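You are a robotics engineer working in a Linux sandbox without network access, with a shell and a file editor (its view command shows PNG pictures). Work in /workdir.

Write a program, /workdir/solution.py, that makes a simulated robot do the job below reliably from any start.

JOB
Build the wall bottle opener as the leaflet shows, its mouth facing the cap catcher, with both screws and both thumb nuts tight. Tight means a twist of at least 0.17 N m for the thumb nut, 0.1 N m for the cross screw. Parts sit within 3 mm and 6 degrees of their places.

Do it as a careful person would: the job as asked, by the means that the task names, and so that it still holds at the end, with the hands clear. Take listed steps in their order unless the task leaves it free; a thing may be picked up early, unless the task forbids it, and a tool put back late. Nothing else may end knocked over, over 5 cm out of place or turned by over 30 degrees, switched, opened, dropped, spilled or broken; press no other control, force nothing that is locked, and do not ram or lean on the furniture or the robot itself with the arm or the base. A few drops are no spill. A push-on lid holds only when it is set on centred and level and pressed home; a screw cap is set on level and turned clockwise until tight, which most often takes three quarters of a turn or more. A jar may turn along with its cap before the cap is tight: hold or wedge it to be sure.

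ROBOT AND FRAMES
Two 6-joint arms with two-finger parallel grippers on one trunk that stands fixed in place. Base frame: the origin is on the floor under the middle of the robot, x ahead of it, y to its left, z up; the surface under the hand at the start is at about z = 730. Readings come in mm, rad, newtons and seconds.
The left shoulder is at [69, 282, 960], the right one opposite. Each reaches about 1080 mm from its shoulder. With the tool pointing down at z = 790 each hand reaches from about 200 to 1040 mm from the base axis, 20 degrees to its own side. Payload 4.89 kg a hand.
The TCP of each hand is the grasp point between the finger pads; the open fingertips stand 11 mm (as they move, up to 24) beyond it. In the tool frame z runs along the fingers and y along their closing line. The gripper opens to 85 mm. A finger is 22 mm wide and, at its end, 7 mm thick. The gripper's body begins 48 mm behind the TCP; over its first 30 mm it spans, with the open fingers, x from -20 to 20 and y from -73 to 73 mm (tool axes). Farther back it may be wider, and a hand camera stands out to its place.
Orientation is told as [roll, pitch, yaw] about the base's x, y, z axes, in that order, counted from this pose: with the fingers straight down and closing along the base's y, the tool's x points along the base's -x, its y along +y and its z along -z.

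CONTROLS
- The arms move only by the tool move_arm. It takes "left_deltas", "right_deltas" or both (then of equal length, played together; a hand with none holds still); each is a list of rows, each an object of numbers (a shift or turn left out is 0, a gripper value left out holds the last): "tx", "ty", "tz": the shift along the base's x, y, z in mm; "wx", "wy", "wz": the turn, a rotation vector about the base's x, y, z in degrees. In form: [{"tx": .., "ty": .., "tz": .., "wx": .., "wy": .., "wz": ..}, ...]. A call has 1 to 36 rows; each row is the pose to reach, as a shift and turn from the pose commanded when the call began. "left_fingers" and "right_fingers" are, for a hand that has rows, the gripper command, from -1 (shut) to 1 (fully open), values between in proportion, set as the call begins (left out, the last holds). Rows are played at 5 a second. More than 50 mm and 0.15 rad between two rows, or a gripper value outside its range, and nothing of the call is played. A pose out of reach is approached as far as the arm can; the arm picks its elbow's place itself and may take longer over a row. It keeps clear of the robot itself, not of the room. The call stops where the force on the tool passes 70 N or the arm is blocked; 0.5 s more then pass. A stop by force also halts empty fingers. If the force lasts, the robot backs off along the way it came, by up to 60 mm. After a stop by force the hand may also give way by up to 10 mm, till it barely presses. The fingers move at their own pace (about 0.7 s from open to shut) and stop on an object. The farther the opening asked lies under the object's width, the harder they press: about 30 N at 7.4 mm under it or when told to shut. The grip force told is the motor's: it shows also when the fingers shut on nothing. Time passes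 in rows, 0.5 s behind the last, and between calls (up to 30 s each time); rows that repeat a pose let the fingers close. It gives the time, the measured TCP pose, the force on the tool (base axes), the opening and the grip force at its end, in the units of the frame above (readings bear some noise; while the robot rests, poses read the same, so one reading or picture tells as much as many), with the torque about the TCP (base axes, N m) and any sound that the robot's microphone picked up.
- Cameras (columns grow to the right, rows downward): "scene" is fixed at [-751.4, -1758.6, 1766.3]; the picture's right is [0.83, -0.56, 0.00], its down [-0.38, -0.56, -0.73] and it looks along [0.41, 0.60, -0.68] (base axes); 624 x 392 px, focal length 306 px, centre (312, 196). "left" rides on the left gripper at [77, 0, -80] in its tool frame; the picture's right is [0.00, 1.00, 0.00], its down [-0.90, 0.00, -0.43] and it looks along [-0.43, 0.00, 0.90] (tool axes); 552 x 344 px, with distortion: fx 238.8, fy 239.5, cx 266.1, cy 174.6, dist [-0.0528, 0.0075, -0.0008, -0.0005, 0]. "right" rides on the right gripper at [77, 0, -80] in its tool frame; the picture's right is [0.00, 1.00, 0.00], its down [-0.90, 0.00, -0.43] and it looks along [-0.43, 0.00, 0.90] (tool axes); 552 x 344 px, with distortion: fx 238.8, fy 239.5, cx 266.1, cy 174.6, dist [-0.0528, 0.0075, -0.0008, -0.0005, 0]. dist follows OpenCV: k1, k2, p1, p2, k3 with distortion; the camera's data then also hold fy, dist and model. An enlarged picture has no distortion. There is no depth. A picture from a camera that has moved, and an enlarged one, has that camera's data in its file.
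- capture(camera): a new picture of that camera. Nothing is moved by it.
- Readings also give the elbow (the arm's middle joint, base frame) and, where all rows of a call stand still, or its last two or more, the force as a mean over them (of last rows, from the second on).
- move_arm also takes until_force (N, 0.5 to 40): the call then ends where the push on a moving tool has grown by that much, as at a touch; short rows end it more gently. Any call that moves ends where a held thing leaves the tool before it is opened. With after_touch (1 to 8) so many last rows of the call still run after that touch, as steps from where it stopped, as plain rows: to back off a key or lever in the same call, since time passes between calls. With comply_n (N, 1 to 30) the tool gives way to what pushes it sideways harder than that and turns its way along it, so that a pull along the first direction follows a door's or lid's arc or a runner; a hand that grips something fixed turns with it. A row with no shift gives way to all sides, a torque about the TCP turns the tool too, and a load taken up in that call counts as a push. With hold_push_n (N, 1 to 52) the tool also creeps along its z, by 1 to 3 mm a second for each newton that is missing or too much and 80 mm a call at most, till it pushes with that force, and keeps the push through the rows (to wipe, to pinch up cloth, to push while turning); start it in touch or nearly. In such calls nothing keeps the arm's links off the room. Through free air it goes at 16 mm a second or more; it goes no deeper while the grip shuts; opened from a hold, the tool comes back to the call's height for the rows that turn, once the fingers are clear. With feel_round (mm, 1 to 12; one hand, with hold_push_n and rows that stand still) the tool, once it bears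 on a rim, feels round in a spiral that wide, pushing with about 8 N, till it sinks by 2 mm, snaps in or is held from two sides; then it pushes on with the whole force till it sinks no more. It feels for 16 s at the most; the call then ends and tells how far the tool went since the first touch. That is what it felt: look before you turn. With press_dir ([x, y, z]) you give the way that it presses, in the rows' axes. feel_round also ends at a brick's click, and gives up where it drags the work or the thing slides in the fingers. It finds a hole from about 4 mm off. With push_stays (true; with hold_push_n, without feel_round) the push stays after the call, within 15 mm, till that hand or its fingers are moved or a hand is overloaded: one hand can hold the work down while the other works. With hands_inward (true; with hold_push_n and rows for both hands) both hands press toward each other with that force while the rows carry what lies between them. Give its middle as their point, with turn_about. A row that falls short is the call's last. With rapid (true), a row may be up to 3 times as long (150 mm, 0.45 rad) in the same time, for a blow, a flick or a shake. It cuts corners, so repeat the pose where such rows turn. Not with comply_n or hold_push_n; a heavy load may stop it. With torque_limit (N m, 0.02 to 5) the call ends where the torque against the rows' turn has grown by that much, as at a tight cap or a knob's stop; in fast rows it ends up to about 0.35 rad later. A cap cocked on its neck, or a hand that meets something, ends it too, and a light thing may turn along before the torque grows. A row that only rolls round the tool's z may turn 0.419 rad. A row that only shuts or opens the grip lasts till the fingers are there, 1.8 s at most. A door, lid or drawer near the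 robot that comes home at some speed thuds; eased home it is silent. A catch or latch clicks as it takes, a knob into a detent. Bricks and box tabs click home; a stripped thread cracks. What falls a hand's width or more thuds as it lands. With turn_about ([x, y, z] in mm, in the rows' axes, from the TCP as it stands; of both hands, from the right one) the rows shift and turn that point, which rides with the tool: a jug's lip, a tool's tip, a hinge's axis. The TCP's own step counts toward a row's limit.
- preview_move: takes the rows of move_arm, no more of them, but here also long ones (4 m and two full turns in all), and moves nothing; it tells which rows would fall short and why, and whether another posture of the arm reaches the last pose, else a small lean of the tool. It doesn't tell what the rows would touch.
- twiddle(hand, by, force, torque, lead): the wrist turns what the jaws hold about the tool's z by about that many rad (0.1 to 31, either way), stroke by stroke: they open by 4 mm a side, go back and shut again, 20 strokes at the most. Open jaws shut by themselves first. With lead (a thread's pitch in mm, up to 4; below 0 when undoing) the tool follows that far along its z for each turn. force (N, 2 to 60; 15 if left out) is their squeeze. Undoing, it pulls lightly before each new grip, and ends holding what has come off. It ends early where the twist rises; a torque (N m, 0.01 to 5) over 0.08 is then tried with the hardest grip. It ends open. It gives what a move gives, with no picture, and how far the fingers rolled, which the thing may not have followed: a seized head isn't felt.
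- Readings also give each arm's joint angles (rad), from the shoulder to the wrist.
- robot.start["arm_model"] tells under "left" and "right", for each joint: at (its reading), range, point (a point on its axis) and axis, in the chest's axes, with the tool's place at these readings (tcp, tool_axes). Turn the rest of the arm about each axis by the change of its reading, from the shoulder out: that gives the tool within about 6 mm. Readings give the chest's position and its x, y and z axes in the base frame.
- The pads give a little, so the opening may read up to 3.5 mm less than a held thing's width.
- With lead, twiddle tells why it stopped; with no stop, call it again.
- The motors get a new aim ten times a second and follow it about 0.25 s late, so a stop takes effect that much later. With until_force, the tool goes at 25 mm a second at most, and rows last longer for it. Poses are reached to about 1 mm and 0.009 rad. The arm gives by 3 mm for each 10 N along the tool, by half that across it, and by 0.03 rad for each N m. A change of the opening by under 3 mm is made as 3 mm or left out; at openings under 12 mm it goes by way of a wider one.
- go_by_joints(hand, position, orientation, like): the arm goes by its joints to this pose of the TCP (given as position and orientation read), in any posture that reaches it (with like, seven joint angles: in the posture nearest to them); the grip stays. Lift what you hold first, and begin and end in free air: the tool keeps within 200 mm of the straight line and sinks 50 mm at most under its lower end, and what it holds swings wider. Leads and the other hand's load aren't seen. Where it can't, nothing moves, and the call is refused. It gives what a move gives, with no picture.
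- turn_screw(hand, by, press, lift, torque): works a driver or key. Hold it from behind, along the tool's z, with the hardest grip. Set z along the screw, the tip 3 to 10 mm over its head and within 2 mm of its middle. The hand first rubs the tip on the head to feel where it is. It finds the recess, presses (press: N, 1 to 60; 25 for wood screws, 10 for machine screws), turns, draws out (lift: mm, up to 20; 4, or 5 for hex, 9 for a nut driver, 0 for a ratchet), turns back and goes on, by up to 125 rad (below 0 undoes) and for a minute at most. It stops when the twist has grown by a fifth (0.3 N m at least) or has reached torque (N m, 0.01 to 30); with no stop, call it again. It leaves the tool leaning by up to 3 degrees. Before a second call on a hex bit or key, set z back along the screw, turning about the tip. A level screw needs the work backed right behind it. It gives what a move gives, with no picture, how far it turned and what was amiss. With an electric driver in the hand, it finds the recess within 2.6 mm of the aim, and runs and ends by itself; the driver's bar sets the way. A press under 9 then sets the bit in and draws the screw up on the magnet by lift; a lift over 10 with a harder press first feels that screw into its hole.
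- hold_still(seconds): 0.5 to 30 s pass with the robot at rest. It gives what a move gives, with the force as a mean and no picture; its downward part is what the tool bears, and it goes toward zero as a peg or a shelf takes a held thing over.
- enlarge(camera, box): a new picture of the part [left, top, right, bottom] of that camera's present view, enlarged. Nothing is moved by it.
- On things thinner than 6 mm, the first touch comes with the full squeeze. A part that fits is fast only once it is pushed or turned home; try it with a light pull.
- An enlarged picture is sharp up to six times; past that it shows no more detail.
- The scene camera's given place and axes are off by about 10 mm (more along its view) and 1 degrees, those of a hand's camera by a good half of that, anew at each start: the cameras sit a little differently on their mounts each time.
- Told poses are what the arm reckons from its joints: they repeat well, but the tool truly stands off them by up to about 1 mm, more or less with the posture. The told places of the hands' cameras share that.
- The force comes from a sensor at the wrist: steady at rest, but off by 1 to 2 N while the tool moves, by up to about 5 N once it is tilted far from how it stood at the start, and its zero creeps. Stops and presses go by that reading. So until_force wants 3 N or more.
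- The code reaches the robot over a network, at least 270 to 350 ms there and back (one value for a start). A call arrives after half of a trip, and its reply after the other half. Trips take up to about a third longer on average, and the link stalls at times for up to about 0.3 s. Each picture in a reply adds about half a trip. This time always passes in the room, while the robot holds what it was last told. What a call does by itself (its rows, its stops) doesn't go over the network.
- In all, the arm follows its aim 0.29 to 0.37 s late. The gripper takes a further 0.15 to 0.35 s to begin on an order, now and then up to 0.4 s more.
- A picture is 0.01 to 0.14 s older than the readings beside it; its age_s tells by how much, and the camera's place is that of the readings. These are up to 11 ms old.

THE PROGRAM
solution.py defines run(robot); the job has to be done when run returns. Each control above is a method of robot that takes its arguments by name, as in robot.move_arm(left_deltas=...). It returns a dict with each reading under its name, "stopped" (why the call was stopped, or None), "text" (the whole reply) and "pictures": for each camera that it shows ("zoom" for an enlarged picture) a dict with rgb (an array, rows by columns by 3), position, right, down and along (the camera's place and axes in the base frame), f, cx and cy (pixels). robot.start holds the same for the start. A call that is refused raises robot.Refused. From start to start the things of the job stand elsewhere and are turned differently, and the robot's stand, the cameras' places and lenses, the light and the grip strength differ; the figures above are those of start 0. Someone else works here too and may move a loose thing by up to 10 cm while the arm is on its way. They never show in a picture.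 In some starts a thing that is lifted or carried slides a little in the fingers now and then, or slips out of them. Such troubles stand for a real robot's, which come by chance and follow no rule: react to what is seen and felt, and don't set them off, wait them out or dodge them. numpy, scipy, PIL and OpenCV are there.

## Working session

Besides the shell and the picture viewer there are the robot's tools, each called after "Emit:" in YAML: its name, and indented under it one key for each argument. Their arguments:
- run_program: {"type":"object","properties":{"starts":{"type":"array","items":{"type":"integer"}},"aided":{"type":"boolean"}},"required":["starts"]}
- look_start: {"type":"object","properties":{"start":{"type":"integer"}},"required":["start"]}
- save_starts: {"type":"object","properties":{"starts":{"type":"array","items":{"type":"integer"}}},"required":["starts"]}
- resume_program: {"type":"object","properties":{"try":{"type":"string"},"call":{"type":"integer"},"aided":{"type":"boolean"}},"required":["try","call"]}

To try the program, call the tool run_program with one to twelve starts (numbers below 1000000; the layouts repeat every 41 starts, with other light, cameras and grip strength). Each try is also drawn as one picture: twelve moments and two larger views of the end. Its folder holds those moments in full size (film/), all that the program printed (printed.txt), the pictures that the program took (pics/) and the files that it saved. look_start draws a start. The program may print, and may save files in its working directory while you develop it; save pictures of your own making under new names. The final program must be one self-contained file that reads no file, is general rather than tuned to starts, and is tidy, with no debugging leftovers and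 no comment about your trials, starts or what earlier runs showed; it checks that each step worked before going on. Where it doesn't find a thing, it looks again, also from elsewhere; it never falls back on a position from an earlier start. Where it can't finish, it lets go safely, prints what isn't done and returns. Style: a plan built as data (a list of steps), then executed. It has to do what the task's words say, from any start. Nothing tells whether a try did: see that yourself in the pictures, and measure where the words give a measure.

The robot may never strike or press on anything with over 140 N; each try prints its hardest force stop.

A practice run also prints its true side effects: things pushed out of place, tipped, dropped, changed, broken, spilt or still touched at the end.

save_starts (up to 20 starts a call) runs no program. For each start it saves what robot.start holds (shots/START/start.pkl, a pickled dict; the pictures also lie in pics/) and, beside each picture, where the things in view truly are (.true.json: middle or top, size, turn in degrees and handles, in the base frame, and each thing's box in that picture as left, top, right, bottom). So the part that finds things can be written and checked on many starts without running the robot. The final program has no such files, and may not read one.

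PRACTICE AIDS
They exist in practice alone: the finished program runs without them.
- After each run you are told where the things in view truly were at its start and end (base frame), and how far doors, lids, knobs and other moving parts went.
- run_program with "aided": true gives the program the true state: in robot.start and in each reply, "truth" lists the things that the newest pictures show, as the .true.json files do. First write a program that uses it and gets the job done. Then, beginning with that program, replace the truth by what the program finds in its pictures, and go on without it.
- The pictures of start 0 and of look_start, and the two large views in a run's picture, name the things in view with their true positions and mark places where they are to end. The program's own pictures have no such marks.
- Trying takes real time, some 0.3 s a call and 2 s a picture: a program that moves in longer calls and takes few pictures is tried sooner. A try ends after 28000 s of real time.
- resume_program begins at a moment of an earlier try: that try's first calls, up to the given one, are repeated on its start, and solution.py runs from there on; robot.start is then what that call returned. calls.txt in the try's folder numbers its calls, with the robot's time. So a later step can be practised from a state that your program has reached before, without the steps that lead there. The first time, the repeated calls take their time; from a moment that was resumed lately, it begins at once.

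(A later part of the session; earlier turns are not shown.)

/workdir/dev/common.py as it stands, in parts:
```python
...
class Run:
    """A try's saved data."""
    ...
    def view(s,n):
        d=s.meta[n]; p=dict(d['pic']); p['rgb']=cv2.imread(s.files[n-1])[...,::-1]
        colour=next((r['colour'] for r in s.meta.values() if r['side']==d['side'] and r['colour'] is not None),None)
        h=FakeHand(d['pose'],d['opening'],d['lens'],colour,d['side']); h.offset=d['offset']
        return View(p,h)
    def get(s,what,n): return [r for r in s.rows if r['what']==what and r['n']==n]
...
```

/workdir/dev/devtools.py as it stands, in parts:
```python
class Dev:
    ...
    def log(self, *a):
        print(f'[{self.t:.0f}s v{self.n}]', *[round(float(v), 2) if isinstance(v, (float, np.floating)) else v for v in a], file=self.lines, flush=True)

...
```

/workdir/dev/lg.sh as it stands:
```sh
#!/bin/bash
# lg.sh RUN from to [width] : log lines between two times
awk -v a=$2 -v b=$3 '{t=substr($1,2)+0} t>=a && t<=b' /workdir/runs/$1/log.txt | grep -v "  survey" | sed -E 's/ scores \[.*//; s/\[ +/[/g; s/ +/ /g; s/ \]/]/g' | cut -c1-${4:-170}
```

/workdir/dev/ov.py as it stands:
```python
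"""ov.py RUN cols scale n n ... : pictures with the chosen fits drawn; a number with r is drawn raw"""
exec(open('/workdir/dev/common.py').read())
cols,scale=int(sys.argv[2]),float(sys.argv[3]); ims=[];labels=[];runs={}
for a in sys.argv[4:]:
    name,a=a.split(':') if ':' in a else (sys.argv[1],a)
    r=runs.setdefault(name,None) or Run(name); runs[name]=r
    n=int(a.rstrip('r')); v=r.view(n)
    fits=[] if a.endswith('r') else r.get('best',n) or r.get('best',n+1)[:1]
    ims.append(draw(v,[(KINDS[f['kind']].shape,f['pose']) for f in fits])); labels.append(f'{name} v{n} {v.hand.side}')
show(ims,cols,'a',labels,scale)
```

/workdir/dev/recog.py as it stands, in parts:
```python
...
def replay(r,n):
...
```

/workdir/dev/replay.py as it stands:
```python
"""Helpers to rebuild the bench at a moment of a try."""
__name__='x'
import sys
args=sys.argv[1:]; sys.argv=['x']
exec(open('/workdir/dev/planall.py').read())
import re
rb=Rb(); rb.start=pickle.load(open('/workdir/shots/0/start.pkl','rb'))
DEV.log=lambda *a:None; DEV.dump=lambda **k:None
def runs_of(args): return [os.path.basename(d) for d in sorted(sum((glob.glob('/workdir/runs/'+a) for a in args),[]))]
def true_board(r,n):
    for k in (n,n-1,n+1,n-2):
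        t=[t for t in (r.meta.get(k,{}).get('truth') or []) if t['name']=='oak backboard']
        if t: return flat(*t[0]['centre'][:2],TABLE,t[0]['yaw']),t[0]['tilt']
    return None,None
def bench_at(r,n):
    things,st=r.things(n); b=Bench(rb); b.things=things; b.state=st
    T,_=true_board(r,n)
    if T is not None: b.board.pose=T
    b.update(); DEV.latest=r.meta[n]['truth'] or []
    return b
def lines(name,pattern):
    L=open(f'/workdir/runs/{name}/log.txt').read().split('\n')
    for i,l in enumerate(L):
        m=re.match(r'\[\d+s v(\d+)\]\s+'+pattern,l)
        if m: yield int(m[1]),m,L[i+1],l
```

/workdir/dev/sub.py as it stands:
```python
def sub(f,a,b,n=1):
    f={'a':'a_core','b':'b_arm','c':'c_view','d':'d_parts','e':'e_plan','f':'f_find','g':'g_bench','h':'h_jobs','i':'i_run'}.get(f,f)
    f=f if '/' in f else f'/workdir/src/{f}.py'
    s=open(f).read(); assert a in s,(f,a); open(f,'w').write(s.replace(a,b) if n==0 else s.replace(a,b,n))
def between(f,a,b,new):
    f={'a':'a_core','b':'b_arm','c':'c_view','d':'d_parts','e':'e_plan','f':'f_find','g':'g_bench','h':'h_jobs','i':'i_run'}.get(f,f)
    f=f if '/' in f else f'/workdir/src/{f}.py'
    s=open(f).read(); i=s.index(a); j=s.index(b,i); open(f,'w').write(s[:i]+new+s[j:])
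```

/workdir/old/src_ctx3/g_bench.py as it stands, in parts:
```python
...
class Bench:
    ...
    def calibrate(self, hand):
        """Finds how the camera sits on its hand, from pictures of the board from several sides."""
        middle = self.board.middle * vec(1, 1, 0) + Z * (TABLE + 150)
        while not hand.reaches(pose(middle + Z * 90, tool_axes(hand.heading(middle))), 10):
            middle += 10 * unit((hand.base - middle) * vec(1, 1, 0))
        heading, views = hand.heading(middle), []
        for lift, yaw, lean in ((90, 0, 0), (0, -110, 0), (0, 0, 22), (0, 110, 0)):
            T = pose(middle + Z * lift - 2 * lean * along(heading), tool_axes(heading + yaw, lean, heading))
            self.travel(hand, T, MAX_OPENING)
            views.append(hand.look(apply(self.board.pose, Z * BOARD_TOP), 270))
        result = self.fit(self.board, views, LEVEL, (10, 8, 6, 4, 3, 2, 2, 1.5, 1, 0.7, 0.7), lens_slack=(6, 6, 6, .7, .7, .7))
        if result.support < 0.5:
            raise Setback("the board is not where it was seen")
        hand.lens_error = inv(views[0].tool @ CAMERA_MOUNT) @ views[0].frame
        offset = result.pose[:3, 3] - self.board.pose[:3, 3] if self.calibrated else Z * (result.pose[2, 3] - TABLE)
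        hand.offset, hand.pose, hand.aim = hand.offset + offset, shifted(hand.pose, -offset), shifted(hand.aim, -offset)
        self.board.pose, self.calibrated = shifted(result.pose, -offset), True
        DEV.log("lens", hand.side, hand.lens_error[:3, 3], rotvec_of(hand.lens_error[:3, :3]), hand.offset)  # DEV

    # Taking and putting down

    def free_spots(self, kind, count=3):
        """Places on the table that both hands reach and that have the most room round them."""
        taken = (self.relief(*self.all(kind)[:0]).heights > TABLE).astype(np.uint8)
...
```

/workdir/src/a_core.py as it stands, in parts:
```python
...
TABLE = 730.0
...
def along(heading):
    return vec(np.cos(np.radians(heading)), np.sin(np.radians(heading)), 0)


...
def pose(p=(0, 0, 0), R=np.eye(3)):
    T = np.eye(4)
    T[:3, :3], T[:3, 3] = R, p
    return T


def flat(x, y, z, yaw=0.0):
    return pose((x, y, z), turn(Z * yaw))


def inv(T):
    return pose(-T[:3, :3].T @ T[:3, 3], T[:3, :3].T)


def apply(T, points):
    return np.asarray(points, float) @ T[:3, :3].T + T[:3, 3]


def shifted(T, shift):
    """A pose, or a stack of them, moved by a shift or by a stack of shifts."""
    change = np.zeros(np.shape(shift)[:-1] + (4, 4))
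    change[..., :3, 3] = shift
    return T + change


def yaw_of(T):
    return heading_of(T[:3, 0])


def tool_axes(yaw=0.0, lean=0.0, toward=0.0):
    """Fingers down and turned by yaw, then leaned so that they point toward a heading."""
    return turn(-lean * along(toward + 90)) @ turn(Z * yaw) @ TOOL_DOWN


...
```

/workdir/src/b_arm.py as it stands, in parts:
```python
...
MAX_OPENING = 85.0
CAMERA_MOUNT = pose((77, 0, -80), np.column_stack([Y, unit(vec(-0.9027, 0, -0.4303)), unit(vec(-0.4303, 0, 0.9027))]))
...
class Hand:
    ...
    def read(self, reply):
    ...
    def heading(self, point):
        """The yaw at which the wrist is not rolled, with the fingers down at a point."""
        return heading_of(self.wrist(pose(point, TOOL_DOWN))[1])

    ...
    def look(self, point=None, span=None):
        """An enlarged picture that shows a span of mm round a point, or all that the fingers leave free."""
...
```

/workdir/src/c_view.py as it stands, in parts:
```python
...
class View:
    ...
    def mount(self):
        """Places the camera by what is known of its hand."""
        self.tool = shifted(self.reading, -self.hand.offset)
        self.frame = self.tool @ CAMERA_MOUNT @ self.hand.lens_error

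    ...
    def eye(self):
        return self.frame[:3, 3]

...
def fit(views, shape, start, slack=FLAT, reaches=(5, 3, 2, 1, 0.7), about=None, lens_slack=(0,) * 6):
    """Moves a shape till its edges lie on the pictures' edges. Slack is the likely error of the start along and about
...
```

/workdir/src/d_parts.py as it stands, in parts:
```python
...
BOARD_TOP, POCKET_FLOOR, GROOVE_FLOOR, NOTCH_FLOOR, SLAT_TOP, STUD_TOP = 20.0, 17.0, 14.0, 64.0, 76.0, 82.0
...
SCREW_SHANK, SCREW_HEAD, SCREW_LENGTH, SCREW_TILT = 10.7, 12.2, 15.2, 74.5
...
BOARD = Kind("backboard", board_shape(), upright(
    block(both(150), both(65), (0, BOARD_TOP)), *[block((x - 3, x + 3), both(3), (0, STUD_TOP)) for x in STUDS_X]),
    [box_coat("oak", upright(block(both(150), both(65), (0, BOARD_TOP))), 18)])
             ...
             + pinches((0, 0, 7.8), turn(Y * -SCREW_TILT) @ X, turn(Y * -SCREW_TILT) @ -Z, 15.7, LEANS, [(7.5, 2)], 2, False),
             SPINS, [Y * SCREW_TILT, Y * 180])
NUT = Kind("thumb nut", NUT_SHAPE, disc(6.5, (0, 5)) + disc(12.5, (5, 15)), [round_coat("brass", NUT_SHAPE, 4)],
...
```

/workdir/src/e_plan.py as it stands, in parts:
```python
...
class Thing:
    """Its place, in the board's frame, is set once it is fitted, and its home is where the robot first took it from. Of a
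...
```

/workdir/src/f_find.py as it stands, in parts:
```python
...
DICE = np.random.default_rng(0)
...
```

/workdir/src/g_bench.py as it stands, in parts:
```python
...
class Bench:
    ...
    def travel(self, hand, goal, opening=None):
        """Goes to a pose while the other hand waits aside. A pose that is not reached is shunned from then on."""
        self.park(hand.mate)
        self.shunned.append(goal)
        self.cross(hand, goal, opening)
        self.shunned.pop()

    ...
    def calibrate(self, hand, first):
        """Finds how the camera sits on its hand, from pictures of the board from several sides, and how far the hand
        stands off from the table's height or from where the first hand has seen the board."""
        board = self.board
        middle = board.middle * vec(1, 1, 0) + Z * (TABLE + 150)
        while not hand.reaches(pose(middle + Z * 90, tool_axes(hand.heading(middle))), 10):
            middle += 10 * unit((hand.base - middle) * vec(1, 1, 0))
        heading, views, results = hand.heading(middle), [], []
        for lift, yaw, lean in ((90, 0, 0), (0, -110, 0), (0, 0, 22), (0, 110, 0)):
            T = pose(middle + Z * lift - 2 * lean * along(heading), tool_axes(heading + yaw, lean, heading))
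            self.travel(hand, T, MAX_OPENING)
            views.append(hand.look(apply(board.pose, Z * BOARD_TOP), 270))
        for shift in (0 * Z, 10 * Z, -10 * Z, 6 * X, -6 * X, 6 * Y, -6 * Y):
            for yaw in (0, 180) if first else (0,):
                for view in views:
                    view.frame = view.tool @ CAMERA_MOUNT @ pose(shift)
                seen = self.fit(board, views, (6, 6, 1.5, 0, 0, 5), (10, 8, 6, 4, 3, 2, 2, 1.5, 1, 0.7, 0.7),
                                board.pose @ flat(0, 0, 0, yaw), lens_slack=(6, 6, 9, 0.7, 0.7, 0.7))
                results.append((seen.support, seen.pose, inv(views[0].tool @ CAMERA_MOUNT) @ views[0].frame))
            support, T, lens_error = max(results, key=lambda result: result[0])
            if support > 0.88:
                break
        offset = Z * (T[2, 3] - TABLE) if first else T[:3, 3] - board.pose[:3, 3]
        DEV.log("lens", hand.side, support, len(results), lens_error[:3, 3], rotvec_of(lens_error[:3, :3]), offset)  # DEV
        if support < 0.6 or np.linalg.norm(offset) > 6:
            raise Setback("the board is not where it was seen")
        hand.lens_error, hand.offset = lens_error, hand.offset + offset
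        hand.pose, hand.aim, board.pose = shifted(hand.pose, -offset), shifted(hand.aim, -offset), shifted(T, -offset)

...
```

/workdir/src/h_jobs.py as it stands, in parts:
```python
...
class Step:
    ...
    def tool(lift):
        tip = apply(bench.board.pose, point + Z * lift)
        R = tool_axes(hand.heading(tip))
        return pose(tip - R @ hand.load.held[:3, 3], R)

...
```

```bash
cd /workdir && for s in 55 61 66 103; do echo "== $s"; grep -E "screw " runs/024_start$s/log.txt | grep -E "recognised screw|leg screw|last look screw|grasp screw|SETBACK" | sed -E 's/ scores \[.*//; s/\[ +/[/g; s/ +/ /g; s/ \]/]/g; s/recognised screw/REC/; s/last look screw/LL/; s/support/sup/' | cut -c1-110 | awk '{b=b $0 "\n"} /grasp screw/{ if ($0 !~ /opening (9|10|11)\./) printf "%s",b; b=""}' | grep -v SETBACK | head -24; done
```

```text
== 55
[358s v55] REC left sup 0.64 fill 0.51 at [561. 1. 734.] err [0.7 -0.3 0.4] yaw 45 tilt 75/74
[358s v55] leg screw right grip 1 last lean 60
[370s v56] LL sup 0.72 204 moved [2.53 0.21 -0.02] err [3.2 -0.1 0.4] yaw 45 tilt 75/74
[378s v56] grasp screw right opening 0.0 of 10.9 force [0.42 -0.9 -0.29]
[396s v58] REC left sup 0.61 fill 0.58 at [551. -3. 734.] err [0.6 -0.9 0.4] yaw -105 tilt 74/74
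[396s v58] leg screw right grip 1 last lean 60
[409s v59] LL sup 0.7 204 moved [1.31 -2.08 -0.02] err [1.9 -3. 0.4] yaw -106 tilt 74/74
[418s v59] grasp screw right opening 0.0 of 10.9 force [1.36 0.79 0.44]
== 61
[186s v35] REC left sup 0.18 fill -0.44 at [741. 463. 738.] err [-162.6 312.5 3.6] yaw 90 tilt 180/74
[243s v51] REC left sup 0.16 fill -0.43 at [740. 461. 738.] err [-163.7 309.5 3.6] yaw 66 tilt 180/74
[259s v53] REC right sup 0.77 fill 0.39 at [952. -223. 746.] err [0. -0.2 0.4] yaw 44 tilt 74/74
[259s v53] leg screw right grip 30 stop at [520. -147. 732.] lean 15
[262s v54] LL sup 0.82 208 moved [-0.44 0.94 -0.01] err [-0.4 0.7 0.4] yaw 44 tilt 74/74
[270s v54] grasp screw right opening 5.1 of 15.7 force [-0.62 0.61 2.78]
[404s v70] REC right sup 0.64 fill 0.23 at [816. -139. 755.] err [0.1 -0.5 -0.1] yaw -99 tilt 75/60
[404s v70] leg screw right grip 30 stop at [520. -147. 732.] lean 1
[408s v71] LL sup 0.68 70 moved [-0.26 1.12 0.] err [-0.1 0.7 -0.1] yaw -105 tilt 74/60
[414s v71] grasp screw right opening 4.9 of 15.7 force [0.59 1.96 2.24]
[425s v73] REC right sup 0.72 fill 0.24 at [815. -140. 755.] err [-0.1 -0.2 -0.1] yaw -100 tilt 74/60
[425s v73] leg screw right grip 31 stop at [515. -135. 732.] lean 1
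[433s v74] LL sup 0.74 209 moved [-0.13 0.78 -0.02] err [-0.2 0.6 -0.1] yaw -88 tilt 74/60
[440s v74] grasp screw right opening 4.9 of 15.7 force [-0.92 3.24 3.33]
[457s v76] REC right sup 0.71 fill 0.24 at [817. -141. 755.] err [-0. 0. -1.1] yaw -93 tilt 74/70
[457s v76] leg screw left grip 30 stop at [515. -145. 732.] lean 15
[471s v77] LL sup 0.0 0 moved [0. 0. 0.] err [-0. 0. -1.1] yaw -93 tilt 74/70
[481s v77] grasp screw left opening 15.7 of 15.7 force [-1.01 -0.67 0.44]
[568s v90] REC right sup 0.77 fill 0.37 at [954. -225. 746.] err [-0.2 0.5 0.4] yaw 44 tilt 74/74
[568s v90] leg screw right grip 28 stop at [520. -147. 732.] lean 0
[572s v91] LL sup 0.83 209 moved [0.1 0.33 0.01] err [-0.1 0.8 0.4] yaw 44 tilt 74/74
[580s v91] grasp screw right opening 4.1 of 15.7 force [-0.61 0.09 2.67]
[595s v93] REC right sup 0.78 fill 0.34 at [955. -228. 746.] err [0.3 -0.4 0.4] yaw 43 tilt 74/74
[595s v93] leg screw right grip 30 stop at [520. -147. 732.] lean 29
== 66
[296s v49] REC right sup 0.65 fill 0.63 at [847. -4. 734.] err [-0.4 -0.8 0.4] yaw -0 tilt 74/74
[296s v49] leg screw right grip 30 stop at [495. -125. 732.] lean 1
[301s v50] LL sup 0.72 208 moved [0.11 -0.07 -0.01] err [-0.3 -0.9 0.4] yaw -1 tilt 74/74
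[308s v50] grasp screw right opening 5.2 of 15.7 force [-0.74 -0.17 4.54]
[320s v52] REC right sup 0.66 fill 0.65 at [850. -5. 734.] err [0.1 0.3 0.4] yaw -46 tilt 74/74
[320s v52] leg screw left grip 30 stop at [575. 15. 732.] lean 15
[334s v53] LL sup 0.78 208 moved [0.05 -0.45 0.] err [0.1 -0.1 0.4] yaw -45 tilt 75/74
[343s v53] grasp screw left opening 15.2 of 15.7 force [-1.34 0.13 0.88]
== 103
[492s v105] REC right sup 0.49 fill 0.44 at [501. -142. 738.] err [3.2 0.8 3.6] yaw -4 tilt 180/75
[492s v105] leg screw NONE
[528s v107] REC right sup 0.4 fill 0.29 at [497. -106. 738.] err [3.3 1.4 3.6] yaw 23 tilt 180/75
[541s v111] REC right sup 0.45 fill 0.26 at [498. -106. 738.] err [3.5 1.2 3.6] yaw -156 tilt 180/75
[582s v123] leg screw NONE
[619s v125] REC right sup 0.38 fill 0.23 at [493. -86. 742.] err [1.7 -0.2 7.9] yaw 59 tilt 146/73
[634s v129] REC right sup 0.39 fill 0.23 at [493. -85. 742.] err [1.9 0.6 8.4] yaw 83 tilt 99/73
[678s v141] leg screw right grip 3 stop at [615. 155. 732.] lean 24
[683s v142] LL sup 0.32 239 moved [1.42 0.94 -0.] err [3.3 1.6 8.4] yaw 82 tilt 99/73
[692s v142] grasp screw right opening 0.0 of 10.9 force [0.06 -0.49 1.06]
[704s v144] REC right sup 0.34 fill 0.2 at [494. -86. 742.] err [2.6 0.4 8.4] yaw 78 tilt 99/73
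[718s v148] REC right sup 0.45 fill 0.2 at [494. -85. 739.] err [3.4 1. 5.4] yaw 90 tilt 28/73
[769s v162] REC right sup 0.38 fill 0.21 at [493. -85. 743.] err [2.2 1. 8.9] yaw 73 tilt 89/73
[769s v162] leg screw right grip 1 last lean 14
[772s v163] LL sup 0.31 205 moved [0.35 1.25 0.] err [3.7 2.3 5.4] yaw 89 tilt 28/73
[781s v163] grasp screw right opening 0.0 of 10.9 force [0.43 -0.38 1.08]
[793s v165] REC right sup 0.45 fill 0.15 at [495. -84. 739.] err [3.8 1.8 5.4] yaw 89 tilt 28/73
[808s v169] REC right sup 0.44 fill 0.22 at [495. -83. 739.] err [3.6 2.8 5.5] yaw -68 tilt 154/73
[851s v181] leg screw right grip 0 last lean 14
[858s v182] LL sup 0.53 145 moved [-0.24 0.5 -0.01] err [3.6 2.3 5.4] yaw 89 tilt 28/73
[866s v182] grasp screw right opening 0.0 of 10.9 force [0.64 0.28 1.25]
[877s v184] REC right sup 0.46 fill 0.16 at [495. -84. 739.] err [3.7 1.9 5.4] yaw 90 tilt 28/73
[890s v188] REC right sup 0.46 fill 0.21 at [495. -84. 738.] err [3.9 1.6 3.6] yaw -144 tilt 180/73
[934s v200] leg screw right grip 1 last lean 15
```

```bash
cd /workdir && grep -h "lens" runs/024_start*/log.txt | sed -E 's/\[ +/[/g; s/ +/ /g; s/ \]/]/g' | cut -c1-140; dev/lg.sh 024_start84 380 760 150 | grep -v -E "board|STEP" | sed -E 's/recognised screw/REC/; s/last look screw/LL/; s/support/sup/' | head -40
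```

```text
[57s v16] lens right 0.65 14 [8.63 8.81 3.36] [0.41 -1.59 3.23] [0. 0. 0.43]
[84s v20] lens left 0.99 4 [4.89 -0.84 -6.61] [0.55 -0.18 -0.04] [-7.6 -8.78 1.19]
[140s v36] lens right 0.6 14 [-2.55 9.51 -1.29] [-0.03 0.74 -1.06] [0. 0. 5.84]
[167s v40] lens left 0.65 7 [7.41 1.25 -4.35] [0.43 -0.05 -0.06] [-4.91 -4.82 1.52]
[224s v56] lens right 0.63 14 [8.44 15.27 1.28] [1.47 -1.6 2.48] [-0. -0. -1.08]
[251s v60] lens left 0.99 4 [5.01 -0.99 -6.76] [0.54 -0.2 0.05] [-6.66 -7.37 1.11]
[308s v76] lens right 0.75 14 [0.02 6.72 -1.3] [1.05 -0.05 0.2] [-0. -0. -1.55]
[335s v80] lens left 0.99 1 [5.3 -1.1 -6.06] [0.61 -0.33 0.28] [-1.27 -2.47 0.36]
[57s v16] lens right 0.95 2 [-0.59 -1.46 10.55] [0.15 0.05 0.65] [0. 0. 0.8]
[82s v20] lens left 0.98 1 [-0.32 -1.97 10.55] [0.56 -0.04 -0.29] [-0.14 -0.8 -0.21]
[57s v16] lens right 0.97 2 [-4.95 0.94 -1.94] [0.31 0.32 0.36] [-0. -0. -0.57]
[81s v20] lens left 0.97 1 [-6.21 -0.64 5.05] [0.12 -0.24 0.66] [-0.54 -1.07 -1.59]
[56s v16] lens right 0.96 2 [1.7 -3.1 6.91] [-0.06 -0.36 -0.28] [-0. -0. -0.3]
[81s v20] lens left 0.97 1 [5.11 2.35 3.37] [0.07 0.1 -0.36] [-0.25 0.14 -1.28]
[62s v16] lens right 0.97 2 [3.23 4.01 -5.47] [-0.01 -0.11 -0.4] [0. 0. 1.81]
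[88s v20] lens left 0.95 1 [0.28 -0.82 1.53] [0.81 0.23 -0.37] [-0.33 0.08 -0.69]
[57s v16] lens right 0.97 8 [7.41 3.17 -10.] [0.73 -0.45 0.31] [0. 0. 1.98]
[83s v20] lens left 0.92 1 [2.18 -7.99 2.89] [-0.31 0.01 -0.78] [-0.34 -0.36 -0.5]
[59s v16] lens right 0.95 10 [-5.53 -1.88 -4.72] [0.15 -0.74 -0.24] [-0. -0. -0.19]
[85s v20] lens left 0.98 1 [5.24 3.9 -2.41] [0.12 -0.24 -0.22] [-0.26 0.21 0.04]
[52s v16] lens right 0.93 2 [4.63 -0.95 11.34] [0.25 0.02 0.4] [0. 0. 0.27]
[75s v20] lens left 0.96 1 [-4.04 -4.29 17.81] [0.55 0.65 -0.45] [0.49 -0.04 0.45]
[58s v16] lens right 0.98 2 [-5.94 0.88 -0.09] [0.04 0.48 -0.11] [0. 0. 1.36]
[83s v20] lens left 0.97 1 [-3.99 5.02 -2.09] [0.31 -0.71 -0.54] [-0.11 -0.25 -0.15]
[58s v16] lens right 0.97 2 [-9.63 -1.64 -5.02] [0.58 0.73 0.3] [-0. -0. -0.05]
[83s v20] lens left 0.96 1 [0.07 3.7 -10.09] [0.04 -0.39 -0.17] [0.56 0.36 -0.23]
[55s v16] lens right 0.98 2 [3.72 -0.56 -1.77] [-0.22 0.1 -0.24] [-0. -0. -0.77]
[80s v20] lens left 0.97 1 [-2.2 -3.21 -5.68] [0.13 0.06 0.27] [0.97 -0.6 1.75]
[54s v16] lens right 0.96 2 [2.23 6.7 0.68] [0.18 0.03 -0.41] [0. 0. 0.52]
[78s v20] lens left 0.97 1 [-9.19 2.19 -12.34] [0.06 0.58 -0.43] [-0.88 0.6 -0.82]
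[386s v60] grasp screw right opening 10.8 of 10.9 force [0.64 -0.34 0.4]
[388s v61] load screw sup 0.81 179 slid [0.04 -0.2 -0.01] [0.01 -0.31 -0.03] err [-0.7 -0.2 0.7] yaw 6 tilt 74/74
[407s v63] REC right sup 0.66 fill 0.56 at [500. -159. 734.] err [-0.7 -0.2 0.4] yaw 44 tilt 75/74
[407s v63] leg screw right grip 1 last lean 60
[412s v64] LL sup 0.69 206 moved [0.19 0.09 0.02] err [-0.5 -0.1 0.4] yaw 44 tilt 75/74
[419s v64] grasp screw right opening 10.3 of 10.9 force [1.67 -0.36 -0.19]
[421s v65] load screw sup 0.71 146 slid [0.62 -0.19 0.14] [0.02 0.5 0.02] err [-0.2 -0.1 0.3] yaw 41 tilt 75/74
[423s v65] CALL right {} stopped in row 4 (right hand): the held thing left the tool; the commanded pose is now the measured one [] at [544.2 -163.5 7
[425s v65] SETBACK Setback('the screw slipped out of the fingers') lose:208 < play:201 < follow:215 < cross:1315 < travel:1282 < sight:1874 < aim_at:1
[440s v69] REC right sup 0.79 fill 0.36 at [498. -148. 738.] err [-0.8 -0.4 0.6] yaw -106 tilt 180/180
[440s v69] leg screw NONE
[440s v69] shove screw left 0.44 [500.96 -169.18 755.8] [-5.97 44.6 -0.]
[476s v71] REC right sup 0.84 fill 0.5 at [493. -111. 738.] err [-0.8 0.1 0.6] yaw -121 tilt 180/180
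[476s v71] leg screw NONE
[476s v71] shove screw left 0.44 [496.58 -131.66 755.8] [-7.2 44.42 -0.]
[512s v73] REC right sup 0.81 fill 0.58 at [487. -74. 738.] err [-0.6 -0.4 0.6] yaw 49 tilt 180/180
[512s v73] leg screw NONE
[512s v73] shove screw left 1.78 [480.5 -94.24 755.8] [14.77 42.51 -0.]
[548s v75] REC right sup 0.82 fill 0.63 at [498. -41. 738.] err [-1. -0.5 0.6] yaw 59 tilt 180/180
[548s v75] leg screw NONE
[548s v75] shove screw left 0.44 [502.9 -61.88 755.8] [-10.5 43.76 -0.]
[586s v77] REC right sup 0.8 fill 0.66 at [489. -8. 738.] err [-0.8 -0.2 0.6] yaw 52 tilt 180/180
[586s v77] leg screw NONE
[586s v77] shove screw left 1.78 [483.76 -28.53 755.8] [11.6 43.48 -0.]
[617s v79] REC left sup 0.85 fill 0.49 at [498. 26. 738.] err [-1.4 0.1 0.6] yaw -121 tilt 180/180
[617s v79] leg screw NONE
[617s v79] shove screw left 0.44 [504.1 6.1 755.8] [-13.91 42.8 -0.]
[640s v81] REC left sup 0.87 fill 0.57 at [486. 60. 738.] err [-1.7 -0.5 0.6] yaw -126 tilt 180/180
[640s v81] leg screw NONE
[640s v81] shove screw left 1.78 [482.6 38.88 755.8] [7.99 44.29 -0.]
[653s v81] SETBACK Setback('the screw would not come into a good grip') fetch:1680 < pick:1982 < set_screw:2038
[663s v83] REC left sup 0.88 fill 0.56 at [492. 94. 738.] err [-1. 0.2 0.6] yaw 54 tilt 180/180
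[663s v83] leg screw NONE
[663s v83] shove screw right 0.44 [495.71 114.85 755.8] [-7.85 -44.31 -0.]
[700s v85] REC left sup 0.88 fill 0.54 at [486. 56. 738.] err [-1.6 -0.2 0.6] yaw 54 tilt 180/180
[700s v85] leg screw NONE
[700s v85] shove screw left 1.78 [482.54 35.15 755.8] [8.21 44.24 -0.]
[723s v87] REC left sup 0.88 fill 0.57 at [492. 94. 738.] 
[723s v87] leg screw NONE
[723s v87] shove screw right 0.44 [496.11 114.87 755.8] [-7.87 -44.31 -0.]
```

```bash
cd /workdir && python3 dev/ov.py 024_start103 4 0.75 13r 14r 15r 16r 17r 18r 19r 20r; python3 - <<'EOF'
exec(open('/workdir/dev/common.py').read())
r=Run('024_start103')
for n in (12,16,36,56,76):
    for x in r.get('fit',n)[:16]:
        if x['kind']=='backboard': print(n,x['start'][:3,3],round(yaw_of(x['start']),1),'->',x['pose'][:3,3],round(yaw_of(x['pose']),1),round(x['support'],2),x['count'],x['views'])
    if n==16: break
EOF
```

```text
12 [800.1  -28.29 730.  ] -96.6 -> [797.81 -28.08 730.  ] -95.9 0.44 2168 4
12 [799.38 -29.04 730.  ] 83.0 -> [798.71 -28.28 730.  ] 83.4 0.27 2323 4
12 [800.32 -26.73 730.  ] 77.1 -> [799.3  -29.02 730.  ] 76.7 0.24 2324 4
16 [797.81 -28.08 730.  ] -95.9 -> [791.56 -29.19 730.4 ] -95.6 0.44 2678 4
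16 [797.81 -28.08 730.  ] 84.1 -> [791.85 -26.76 733.34] 83.2 0.42 2580 4
16 [797.81 -28.08 730.  ] -95.9 -> [792.24 -29.39 730.25] -95.3 0.45 2680 4
16 [797.81 -28.08 730.  ] 84.1 -> [794.79 -27.8  728.83] 85.2 0.27 2619 4
16 [797.81 -28.08 730.  ] -95.9 -> [791.91 -29.25 730.44] -95.4 0.44 2678 4
16 [797.81 -28.08 730.  ] 84.1 -> [795.79 -28.88 727.18] 84.5 0.3 2707 4
16 [797.81 -28.08 730.  ] -95.9 -> [793.37 -30.64 732.36] -97.4 0.45 2668 4
16 [797.81 -28.08 730.  ] 84.1 -> [796.8  -29.19 732.1 ] 84.5 0.36 2537 4
16 [797.81 -28.08 730.  ] -95.9 -> [791.55 -29.15 730.29] -95.6 0.44 2678 4
16 [797.81 -28.08 730.  ] 84.1 -> [792.4  -29.47 730.22] 84.6 0.27 2632 4
16 [797.81 -28.08 730.  ] -95.9 -> [797.17 -20.23 730.43] -100.9 0.65 2579 4
16 [797.81 -28.08 730.  ] 84.1 -> [796.55 -21.93 730.41] 81.9 0.41 2524 4
16 [797.81 -28.08 730.  ] -95.9 -> [791.62 -29.18 730.25] -95.7 0.44 2678 4
16 [797.81 -28.08 730.  ] 84.1 -> [796.72 -29.22 729.72] 82.9 0.29 2707 4
```

View /workdir/pics/a.png

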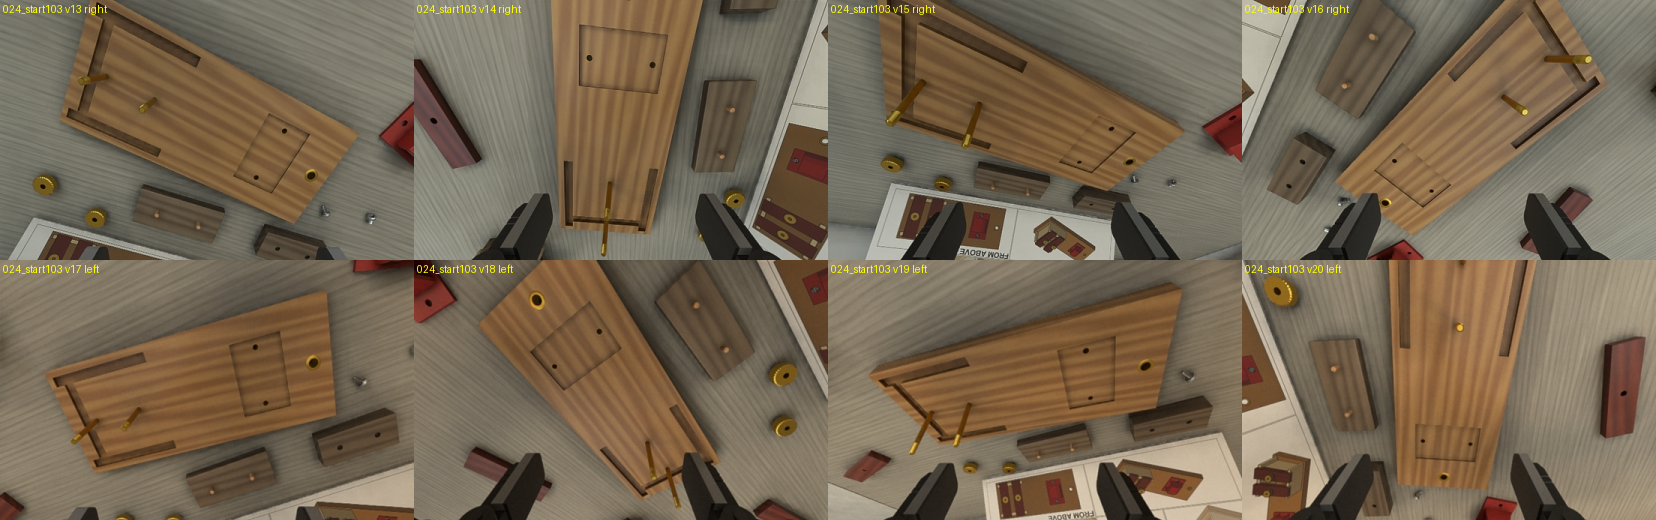

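```bash
cd /workdir && cat > dev/tcal.py <<'EOF'
exec(open('/workdir/dev/replay.py').read())
def attempt(b,views,start,first,mode,rng):
    board=b.board; results=[]
    def go(T,lens,reaches=(10, 8, 6, 4, 3, 2, 2, 1.5, 1, 0.7, 0.7)):
        for v in views: v.frame=v.tool@CAMERA_MOUNT@lens
        seen=b.fit(board,views,(6,6,1.5,0,0,5),reaches,T,lens_slack=(6,6,9,.7,.7,.7))
        results.append((seen.support,seen.pose,inv(views[0].tool@CAMERA_MOUNT)@views[0].frame))
    for k in range(40):
        s=5*(k>1)
        if mode=='around start': go(start@flat(*rng.normal(0,s,2),0,180*(k%2)*first),pose(rng.normal(0,s,3)))
        if mode=='hop':
            _,T,L=max(results,key=lambda r:r[0]) if k>1 else (0,start,pose())
            T=shifted(T,Z*(TABLE-T[2,3]))
            go(T@flat(*rng.normal(0,s,2),0,180*(k==1 or k%5==4)*first+rng.normal(0,s/3)),pose(L[:3,3]/2+rng.normal(0,s,3)))
        if results[-1][0]>.88: break
    return len(results),round(max(r[0] for r in results),2)
for name in runs_of(args):
    r=Run(name)
    for n,m,nxt,l in lines(name,r'lens (\w+) (\S+) (\d+)'):
        if int(m[4])<3: continue
        views=[r.view(k) for k in range(n-3,n+1)]
        for v in views: v.hand.lens_error=np.eye(4); v.mount()
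        start=[x for x in r.get('fit',n) if x['kind']=='backboard'][0]['start']
        b=Bench(rb); b.things=[Thing(BOARD,start)]
        t0=time.time(); print(name,n,m[2],m[3],m[4],*[(mode,[attempt(b,views,start,m[2]=='right',mode,np.random.default_rng(s)) for s in range(2)]) for mode in ('around start','hop')],round(time.time()-t0),flush=True)
EOF
(python3 dev/tcal.py '024_start103' > /tmp/t1.txt 2>&1 &  python3 dev/tcal.py '022*' '024_start??' '024_start110' > /tmp/t2.txt 2>&1; wait); cat /tmp/t1.txt /tmp/t2.txt
```

```text
024_start103 16 right 0.65 14 ('around start', [(11, 0.98), (9, 0.98)]) ('hop', [(9, 0.98), (3, 0.98)]) 4
024_start103 20 left 0.99 4 ('around start', [(12, 0.99), (11, 0.99)]) ('hop', [(5, 0.98), (9, 0.98)]) 5
024_start103 36 right 0.6 14 ('around start', [(40, 0.74), (40, 0.6)]) ('hop', [(11, 0.98), (7, 0.98)]) 14
024_start103 40 left 0.65 7 ('around start', [(13, 0.99), (11, 0.99)]) ('hop', [(5, 0.99), (9, 0.99)]) 5
024_start103 56 right 0.63 14 ('around start', [(11, 0.98), (40, 0.82)]) ('hop', [(13, 0.98), (3, 0.98)]) 10
024_start103 60 left 0.99 4 ('around start', [(12, 0.99), (4, 0.99)]) ('hop', [(5, 0.99), (9, 0.99)]) 4
024_start103 76 right 0.75 14 ('around start', [(11, 0.97), (40, 0.84)]) ('hop', [(6, 0.97), (4, 0.97)]) 9
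022_start41 20 left 0.98 3 ('around start', [(12, 0.98), (3, 0.98)]) ('hop', [(3, 0.98), (3, 0.98)]) 3
022_start61 20 left 0.92 3 ('around start', [(12, 0.92), (4, 0.92)]) ('hop', [(5, 0.92), (3, 0.92)]) 3
022_start66 16 right 0.94 10 ('around start', [(3, 0.94), (9, 0.94)]) ('hop', [(3, 0.94), (8, 0.94)]) 3
024_start61 16 right 0.97 8 ('around start', [(15, 0.97), (40, 0.85)]) ('hop', [(4, 0.97), (3, 0.96)]) 9
024_start66 16 right 0.95 10 ('around start', [(3, 0.95), (9, 0.95)]) ('hop', [(3, 0.95), (9, 0.95)]) 3
```

```bash
cd /workdir && python3 - <<'EOF'
exec(open('/workdir/dev/sub.py').read())
between('g','        heading, views, results = hand.heading(middle), [], []','        offset = Z * (T[2, 3] - TABLE) if first','''        heading, views = hand.heading(middle), []
        for lift, yaw, lean in ((90, 0, 0), (0, -110, 0), (0, 0, 22), (0, 110, 0)):
            T = pose(middle + Z * lift - 2 * lean * along(heading), tool_axes(heading + yaw, lean, heading))
            self.travel(hand, T, MAX_OPENING)
            views.append(hand.look(apply(board.pose, Z * BOARD_TOP), 270))
        support, T, lens_error = 0, board.pose, pose()
        for attempt in range(60):
            x, y, yaw, *shift = DICE.normal(0, 5 * (attempt > 1), 6)
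            for view in views:
                view.frame = view.tool @ CAMERA_MOUNT @ pose(lens_error[:3, 3] / 2 + shift)
            seen = self.fit(board, views, (6, 6, 1.5, 0, 0, 5), (10, 8, 6, 4, 3, 2, 2, 1.5, 1, 0.7, 0.7),
                            T @ flat(x, y, TABLE - T[2, 3], yaw / 3 + 180 * (first and attempt % 4 == 1)),
                            lens_slack=(6, 6, 9, 0.7, 0.7, 0.7))
            if seen.support > support:
                support, T, lens_error = seen.support, seen.pose, inv(views[0].tool @ CAMERA_MOUNT) @ views[0].frame
            if support > 0.9:
                break
''')
sub('g','support, len(results), lens_error','support, attempt + 1, lens_error')
sub('g','if support < 0.6 or np.linalg.norm(offset) > 6:','if support < 0.8 or np.linalg.norm(offset) > 6:')
sub('d','SPINS, [Y * SCREW_TILT, Y * 180])','SPINS, [Y * SCREW_TILT, Y * 180], [Y * 110])')
EOF
python3 - <<'EOF'
import re,glob,numpy as np,collections
rows=[]
for f in sorted(glob.glob('/workdir/runs/02[24]*/log.txt')):
    L=open(f).read().split('\n')
    for i,l in enumerate(L):
        m=re.search(r'leg screw (\w+) grip (\d+) .*lean (\d+)',l)
        if not m or '103' in f: continue
        ll=re.search(r'last look screw support (\S+) (\d+) moved \[(.*?)\] err \[(.*?)\]',L[i+1]); g=re.search(r'opening (\S+) of (\S+) force \[(.*?)\]',L[i+2]); ld=re.search(r'slid \[(.*?)\] \[(.*?)\]',L[i+3])
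        if not(ll and g): continue
        v=lambda s:np.array(s.split(),float).round(1)
        rows.append((int(m[2])//2,m[3],f[14:25],m[1][0],'moved',v(ll[3])[:2],'err',v(ll[4]),'open',g[1],'fz',v(g[3])[2],'slid',ld and v(ld[1]),ld and v(ld[2])[1]))
for r in sorted(rows,key=lambda r:r[0]):
    if r[0]==0 or float(r[9])<9: print(*r)
print(collections.Counter((r[0],float(r[9])>9) for r in rows))
EOF
```

```text
0 61 022_start41 r moved [ 0.9 -0.8] err [ 0.8 -1.1  0.1] open 10.8 fz -0.1 slid [-0.3  0.3 -0.1] -0.4
0 60 022_start41 l moved [ 0.6 -2.2] err [-0.1 -2.2  0.4] open 0.0 fz -0.3 slid None None
0 60 022_start41 l moved [ 1.4 -0.5] err [ 1.4 -0.6  0.4] open 10.3 fz 0.8 slid [-0.8 -0.  -0.8] 2.2
0 61 022_start43 l moved [0.7 0.9] err [0.1 0.9 0.5] open 10.5 fz -0.3 slid [ 0.4 -0.   0.1] 0.4
0 60 022_start43 r moved [0.1 0.5] err [-0.5  0.9  0.4] open 10.5 fz -1.8 slid [ 0.7  0.1 -0.9] 1.3
0 60 022_start46 r moved [ 0.3 -0.6] err [ 0.8 -0.1  0.4] open 10.4 fz 1.1 slid [0.4 0.1 0.1] 0.2
0 61 022_start50 l moved [0.8 0.3] err [ 0.9 -0.5  0.4] open 10.5 fz -0.7 slid [-0.  -0.1  0. ] 0.1
0 60 022_start50 r moved [-1.   0.6] err [-1.1  0.   0.4] open 10.5 fz -0.1 slid [-0.  -0.1 -0. ] 0.2
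0 60 022_start55 l moved [-1.2  0.4] err [0.2 0.4 0.3] open 10.9 fz -1.6 slid [0.1 0.  0. ] 0.4
0 60 022_start55 r moved [-0.2  0.8] err [0.6 1.  0.2] open 10.4 fz -2.2 slid [ 0.6  0.1 -0.6] 1.3
0 60 022_start58 r moved [ 0.5 -0.6] err [ 1.6 -0.5  0.4] open 10.2 fz -0.5 slid [-0.1  0.1 -0.1] 0.4
0 60 022_start58 l moved [0.3 0.5] err [1.5 0.9 0.4] open 10.9 fz 0.9 slid [0.4 0.3 0.2] 0.5
0 60 022_start58 l moved [ 0.7 -0.6] err [ 2.3 -0.9  0.4] open 10.9 fz 3.0 slid [0.2 0.2 0.2] 0.6
0 60 022_start61 r moved [-0.  -0.7] err [ 0.6 -0.4  0.4] open 10.5 fz 0.1 slid [0.4 0.3 0.1] 0.3
0 60 022_start61 r moved [-0.3  1. ] err [-0.   0.8  0.4] open 10.5 fz 1.2 slid [ 0.6 -0.  -0.5] 1.1
0 61 022_start66 l moved [-0.4 -0. ] err [-0.1 -0.2  0.5] open 10.4 fz -0.2 slid [ 1.   0.  -0.6] 1.6
0 61 022_start66 l moved [-0.6 -0.8] err [-0.4 -0.7  0.8] open 10.4 fz 0.3 slid [ 0.6 -0.1 -0.8] 1.5
0 60 022_start67 l moved [ 0.6 -1.5] err [-0.1 -1.4  0.4] open 10.4 fz -1.2 slid [ 0.4 -0.1  0.1] 0.6
0 60 022_start67 r moved [-0.5 -0.4] err [-0.4 -0.8  0.3] open 10.4 fz 2.8 slid [ 0.8 -0.  -0.9] 1.0
0 61 022_start69 r moved [-1.2 -0.3] err [-0.3 -1.   0.3] open 10.5 fz 0.9 slid [ 0.2 -0.   0. ] 0.5
0 60 022_start69 r moved [-0.6 -0.4] err [ 0.4 -1.5  0.8] open 10.5 fz 2.8 slid [ 0.4 -0.1 -0.2] 1.7
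0 60 022_start69 r moved [-0.3  1. ] err [-0.3 -0.5  0.4] open 10.5 fz 0.3 slid [ 0.2 -0.   0.1] 0.4
0 61 022_start78 r moved [-0.1 -1. ] err [-0.2 -0.7 -0.1] open 10.6 fz -2.6 slid [0.3 0.1 0.1] 0.3
0 60 022_start78 l moved [-0.4 -0.4] err [-0.2  0.1  0.4] open 10.3 fz -3.8 slid [ 0.4 -0.1 -0.6] 1.2
0 61 024_start11 r moved [-0.1 -0.5] err [ 0.9 -1.   0.4] open 10.5 fz -0.8 slid [ 0.5 -0.1  0.2] 0.7
0 61 024_start11 r moved [-0.5  0.6] err [-0.2  0.6  0.4] open 10.5 fz -1.1 slid [-0.1 -0.3 -0. ] 0.2
0 60 024_start46 r moved [-0.1  0. ] err [ 0.8 -0.3  0.4] open 10.4 fz 1.1 slid [ 0.1  0.1 -0. ] 0.1
0 60 024_start46 l moved [ 0.1 -1.3] err [ 0.2 -0.5  0.4] open 10.4 fz 4.3 slid [ 1.2 -0.3 -0.7] 0.7
0 60 024_start50 l moved [-0.7  1. ] err [-0.1  0.2  0.4] open 10.5 fz -0.1 slid [ 0.3 -0.   0.1] 0.1
0 61 024_start50 r moved [-0.5  0.6] err [-0.3  0.   0.4] open 10.9 fz -0.1 slid [ 0.1 -0.3  0. ] 0.2
0 61 024_start55 l moved [-1.7  0.2] err [-1.3  0.2  0.2] open 10.4 fz 0.6 slid [ 0.9  0.3 -1.1] 2.5
0 60 024_start55 r moved [2.5 0.2] err [ 3.2 -0.1  0.4] open 0.0 fz -0.3 slid None None
0 60 024_start55 r moved [ 1.3 -2.1] err [ 1.9 -3.   0.4] open 0.0 fz 0.4 slid None None
0 60 024_start55 r moved [0.4 0.2] err [ 1.7 -0.   0.4] open 10.4 fz -0.1 slid [-1.3 -0.1 -0.9] 1.5
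0 60 024_start61 r moved [ 0.5 -2.5] err [ 1.3 -2.4  0.4] open 10.5 fz 0.2 slid [-0.1  0.2  0. ] 0.3
0 60 024_start61 r moved [1.5 1.2] err [2.2 2.2 0.4] open 10.5 fz 1.4 slid [-0.  0. -0.] -0.2
0 60 024_start61 l moved [ 0.6 -0.9] err [0.6 0.1 0.7] open 10.5 fz -2.0 slid [ 0.  -0.1  0. ] 0.2
0 61 024_start66 l moved [0.4 0.1] err [ 0.4 -0.1  0.7] open 10.4 fz -0.3 slid [ 0.4 -0.1 -0.7] 0.4
0 60 024_start66 l moved [-0.1 -0.1] err [0.1 0.1 0.4] open 10.4 fz -0.1 slid [ 0.2  0.  -0.9] 1.8
0 60 024_start67 l moved [-0.3 -0.8] err [-0.5 -1.2  0.4] open 10.4 fz -1.4 slid [ 0.4 -0.2  0.1] 0.4
0 60 024_start67 r moved [-0.1  0.2] err [0.1 0.6 0.1] open 10.4 fz 0.7 slid [ 0.6  0.2 -0.6] 0.8
0 60 024_start73 r moved [ 1.5 -0.9] err [ 1.8 -0.9  0.4] open 10.4 fz -0.1 slid [ 0.2 -0.   0.1] 0.8
0 60 024_start73 l moved [ 0.6 -0.3] err [ 0.7 -0.3  0.4] open 10.7 fz -0.5 slid [ 0.  -0.4  0. ] 0.0
0 61 024_start75 r moved [-0.2 -0. ] err [-1.   0.1  0.5] open 10.4 fz 0.5 slid [0.8 0.  0.2] 0.5
0 60 024_start75 l moved [0.2 0.6] err [-0.6  0.2  0.4] open 10.4 fz -1.3 slid [0.1 0.3 0. ] 0.4
0 60 024_start84 l moved [ 0.2 -1.2] err [-1.1 -1.8  0.4] open 10.3 fz -1.5 slid [-0.  -0.1 -0. ] 0.4
0 60 024_start84 r moved [0.2 0.1] err [-0.5 -0.1  0.4] open 10.3 fz -0.2 slid [ 0.6 -0.2  0.1] 0.5
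0 60 024_start94 l moved [ 0.4 -1.2] err [ 0.3 -1.1  0.4] open 10.9 fz 3.8 slid [ 0.1 -0.1 -0. ] -0.4
0 60 024_start94 l moved [0.9 0.6] err [0.9 0.2 0.4] open 10.4 fz -1.6 slid [0.3 0.1 0.1] 0.5
1 0 022_start58 r moved [-0.3  0.4] err [ 0.4 -0.2  0.4] open 0.0 fz 0.0 slid None None
4 24 022_start46 l moved [-0.5  0.2] err [ 37.5 205.    1.9] open 6.4 fz 0.7 slid None None
4 24 022_start46 l moved [-0.2  0.9] err [ 37.9 206.2   1.8] open 6.0 fz 0.2 slid None None
5 6 022_start46 l moved [-0.  -0.1] err [ 38.1 204.5   1.9] open 6.0 fz 0.6 slid None None
5 6 022_start46 l moved [-0.2  0.5] err [ 37.9 205.3   1.9] open 6.0 fz 0.7 slid None None
6 21 022_start46 l moved [ 0.  -0.3] err [ 38.  204.9   1.9] open 6.0 fz 0.7 slid None None
14 0 024_start61 r moved [0.1 0.3] err [-0.1  0.8  0.4] open 4.1 fz 2.7 slid None None
15 15 024_start61 r moved [-0.4  0.9] err [-0.4  0.7  0.4] open 5.1 fz 2.8 slid None None
15 1 024_start61 r moved [-0.3  1.1] err [-0.1  0.7 -0.1] open 4.9 fz 2.2 slid None None
15 1 024_start61 r moved [-0.1  0.8] err [-0.2  0.6 -0.1] open 4.9 fz 3.3 slid None None
15 29 024_start61 r moved [-1.   0.4] err [-0.8  0.   0.4] open 4.3 fz 1.1 slid None None
15 1 024_start66 r moved [ 0.1 -0.1] err [-0.3 -0.9  0.4] open 5.2 fz 4.5 slid None None
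Counter({(0, True): 46, (1, True): 32, (15, True): 6, (5, True): 5, (15, False): 5, (6, True): 4, (0, False): 3, (5, False): 2, (4, False): 2, (6, False): 1, (1, False): 1, (14, False): 1})
```

```bash
cd /workdir && for s in 110 67 73; do echo "== $s"; grep -E "SETBACK|SHORT" runs/024_start$s/log.txt | grep -v slat | sed -E 's/\[ +/[/g; s/ +/ /g; s/ \]/]/g' | cut -c1-260 ; done; grep -h "press_in" runs/024_start*/log.txt | awk '{k=$4" "$5; if($4=="opener"){k="opener"; a=$6} else {k=$4" "$6; a=$7}; print k, a}' | sort | uniq -c
```

```text
== 110
[1074s v132] SETBACK Refused('row 1 steps farther than a row can; nothing moved') _answer:53 < call:67 < play:195 < corner_first:1925 < press_in:1941 < seat_part:2026
[1133s v136] SETBACK Setback('the bottom panel slipped out of the fingers') lose:208 < play:201 < follow:215 < cross:1315 < travel:1282 < sight:1874 < corner_first:1920 < press_in:1941 < seat_part:2026
[1348s v164] SETBACK Setback('the bottom panel is not in its place') confirm:2003 < leave:2011 < seat_part:2027
[1370s v167] SETBACK Setback('the fingers met something above the bottom panel') take:1563 < fetch:1676 < pick:1982 < seat_part:2023
[1385s v170] SETBACK Refused('row 3 steps farther than a row can; nothing moved') _answer:53 < call:67 < play:195 < follow:215 < take:1559 < fetch:1676 < pick:1982 < seat_part:2023
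[1407s v173] SETBACK Setback('the bottom panel is not where it was seen') take:1553 < fetch:1676 < pick:1982 < seat_part:2023
[1432s v176] SETBACK Setback('the fingers met something above the bottom panel') take:1563 < fetch:1676 < pick:1982 < seat_part:2023
== 67
[1079s v137] SETBACK Setback('the bottom panel is not in its place') confirm:2003 < leave:2011 < seat_part:2027
[1134s v143] SHORT right goal [563.97 239.78 820.75] [0.17 -0.16 -0.97] at [561.2 240.3 816.03] force [-3.6 -1.3 10.2] wrist [523.66 278.58 1056.19] joints [0.82 1.02 0. 0.89 1.88 1.8 0.1] every row is in reach
[1134s v143] SETBACK Setback('the right hand fell short by 5 mm (None)') follow:221 < move:225 < sight:1872 < corner_first:1920 < press_in:1941 < seat_part:2026
== 73
[1160s v132] SETBACK Setback('the side panel would not go in') press_in:1951 < seat_part:2026
      1 Refused('row steps farther
      1 Setback('the hand fell
      1 Setback('the panel slipped
      1 Setback('the panel would
      2 Setback('the slipped out
     14 bottom 50.0 0
     15 bottom 6.0 0
      3 bottom 6.0 1
      2 bottom 6.0 2
      2 bottom 6.0 3
      2 bottom 6.0 4
     12 opener 0
     28 side 6.0 0
     13 side 6.0 1
      8 side 6.0 2
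      6 side 6.0 3
      5 side 6.0 4
      4 side 6.0 5
      3 side 6.0 6
      2 side 6.0 7
      2 side 6.0 8
      2 side 6.0 9
```

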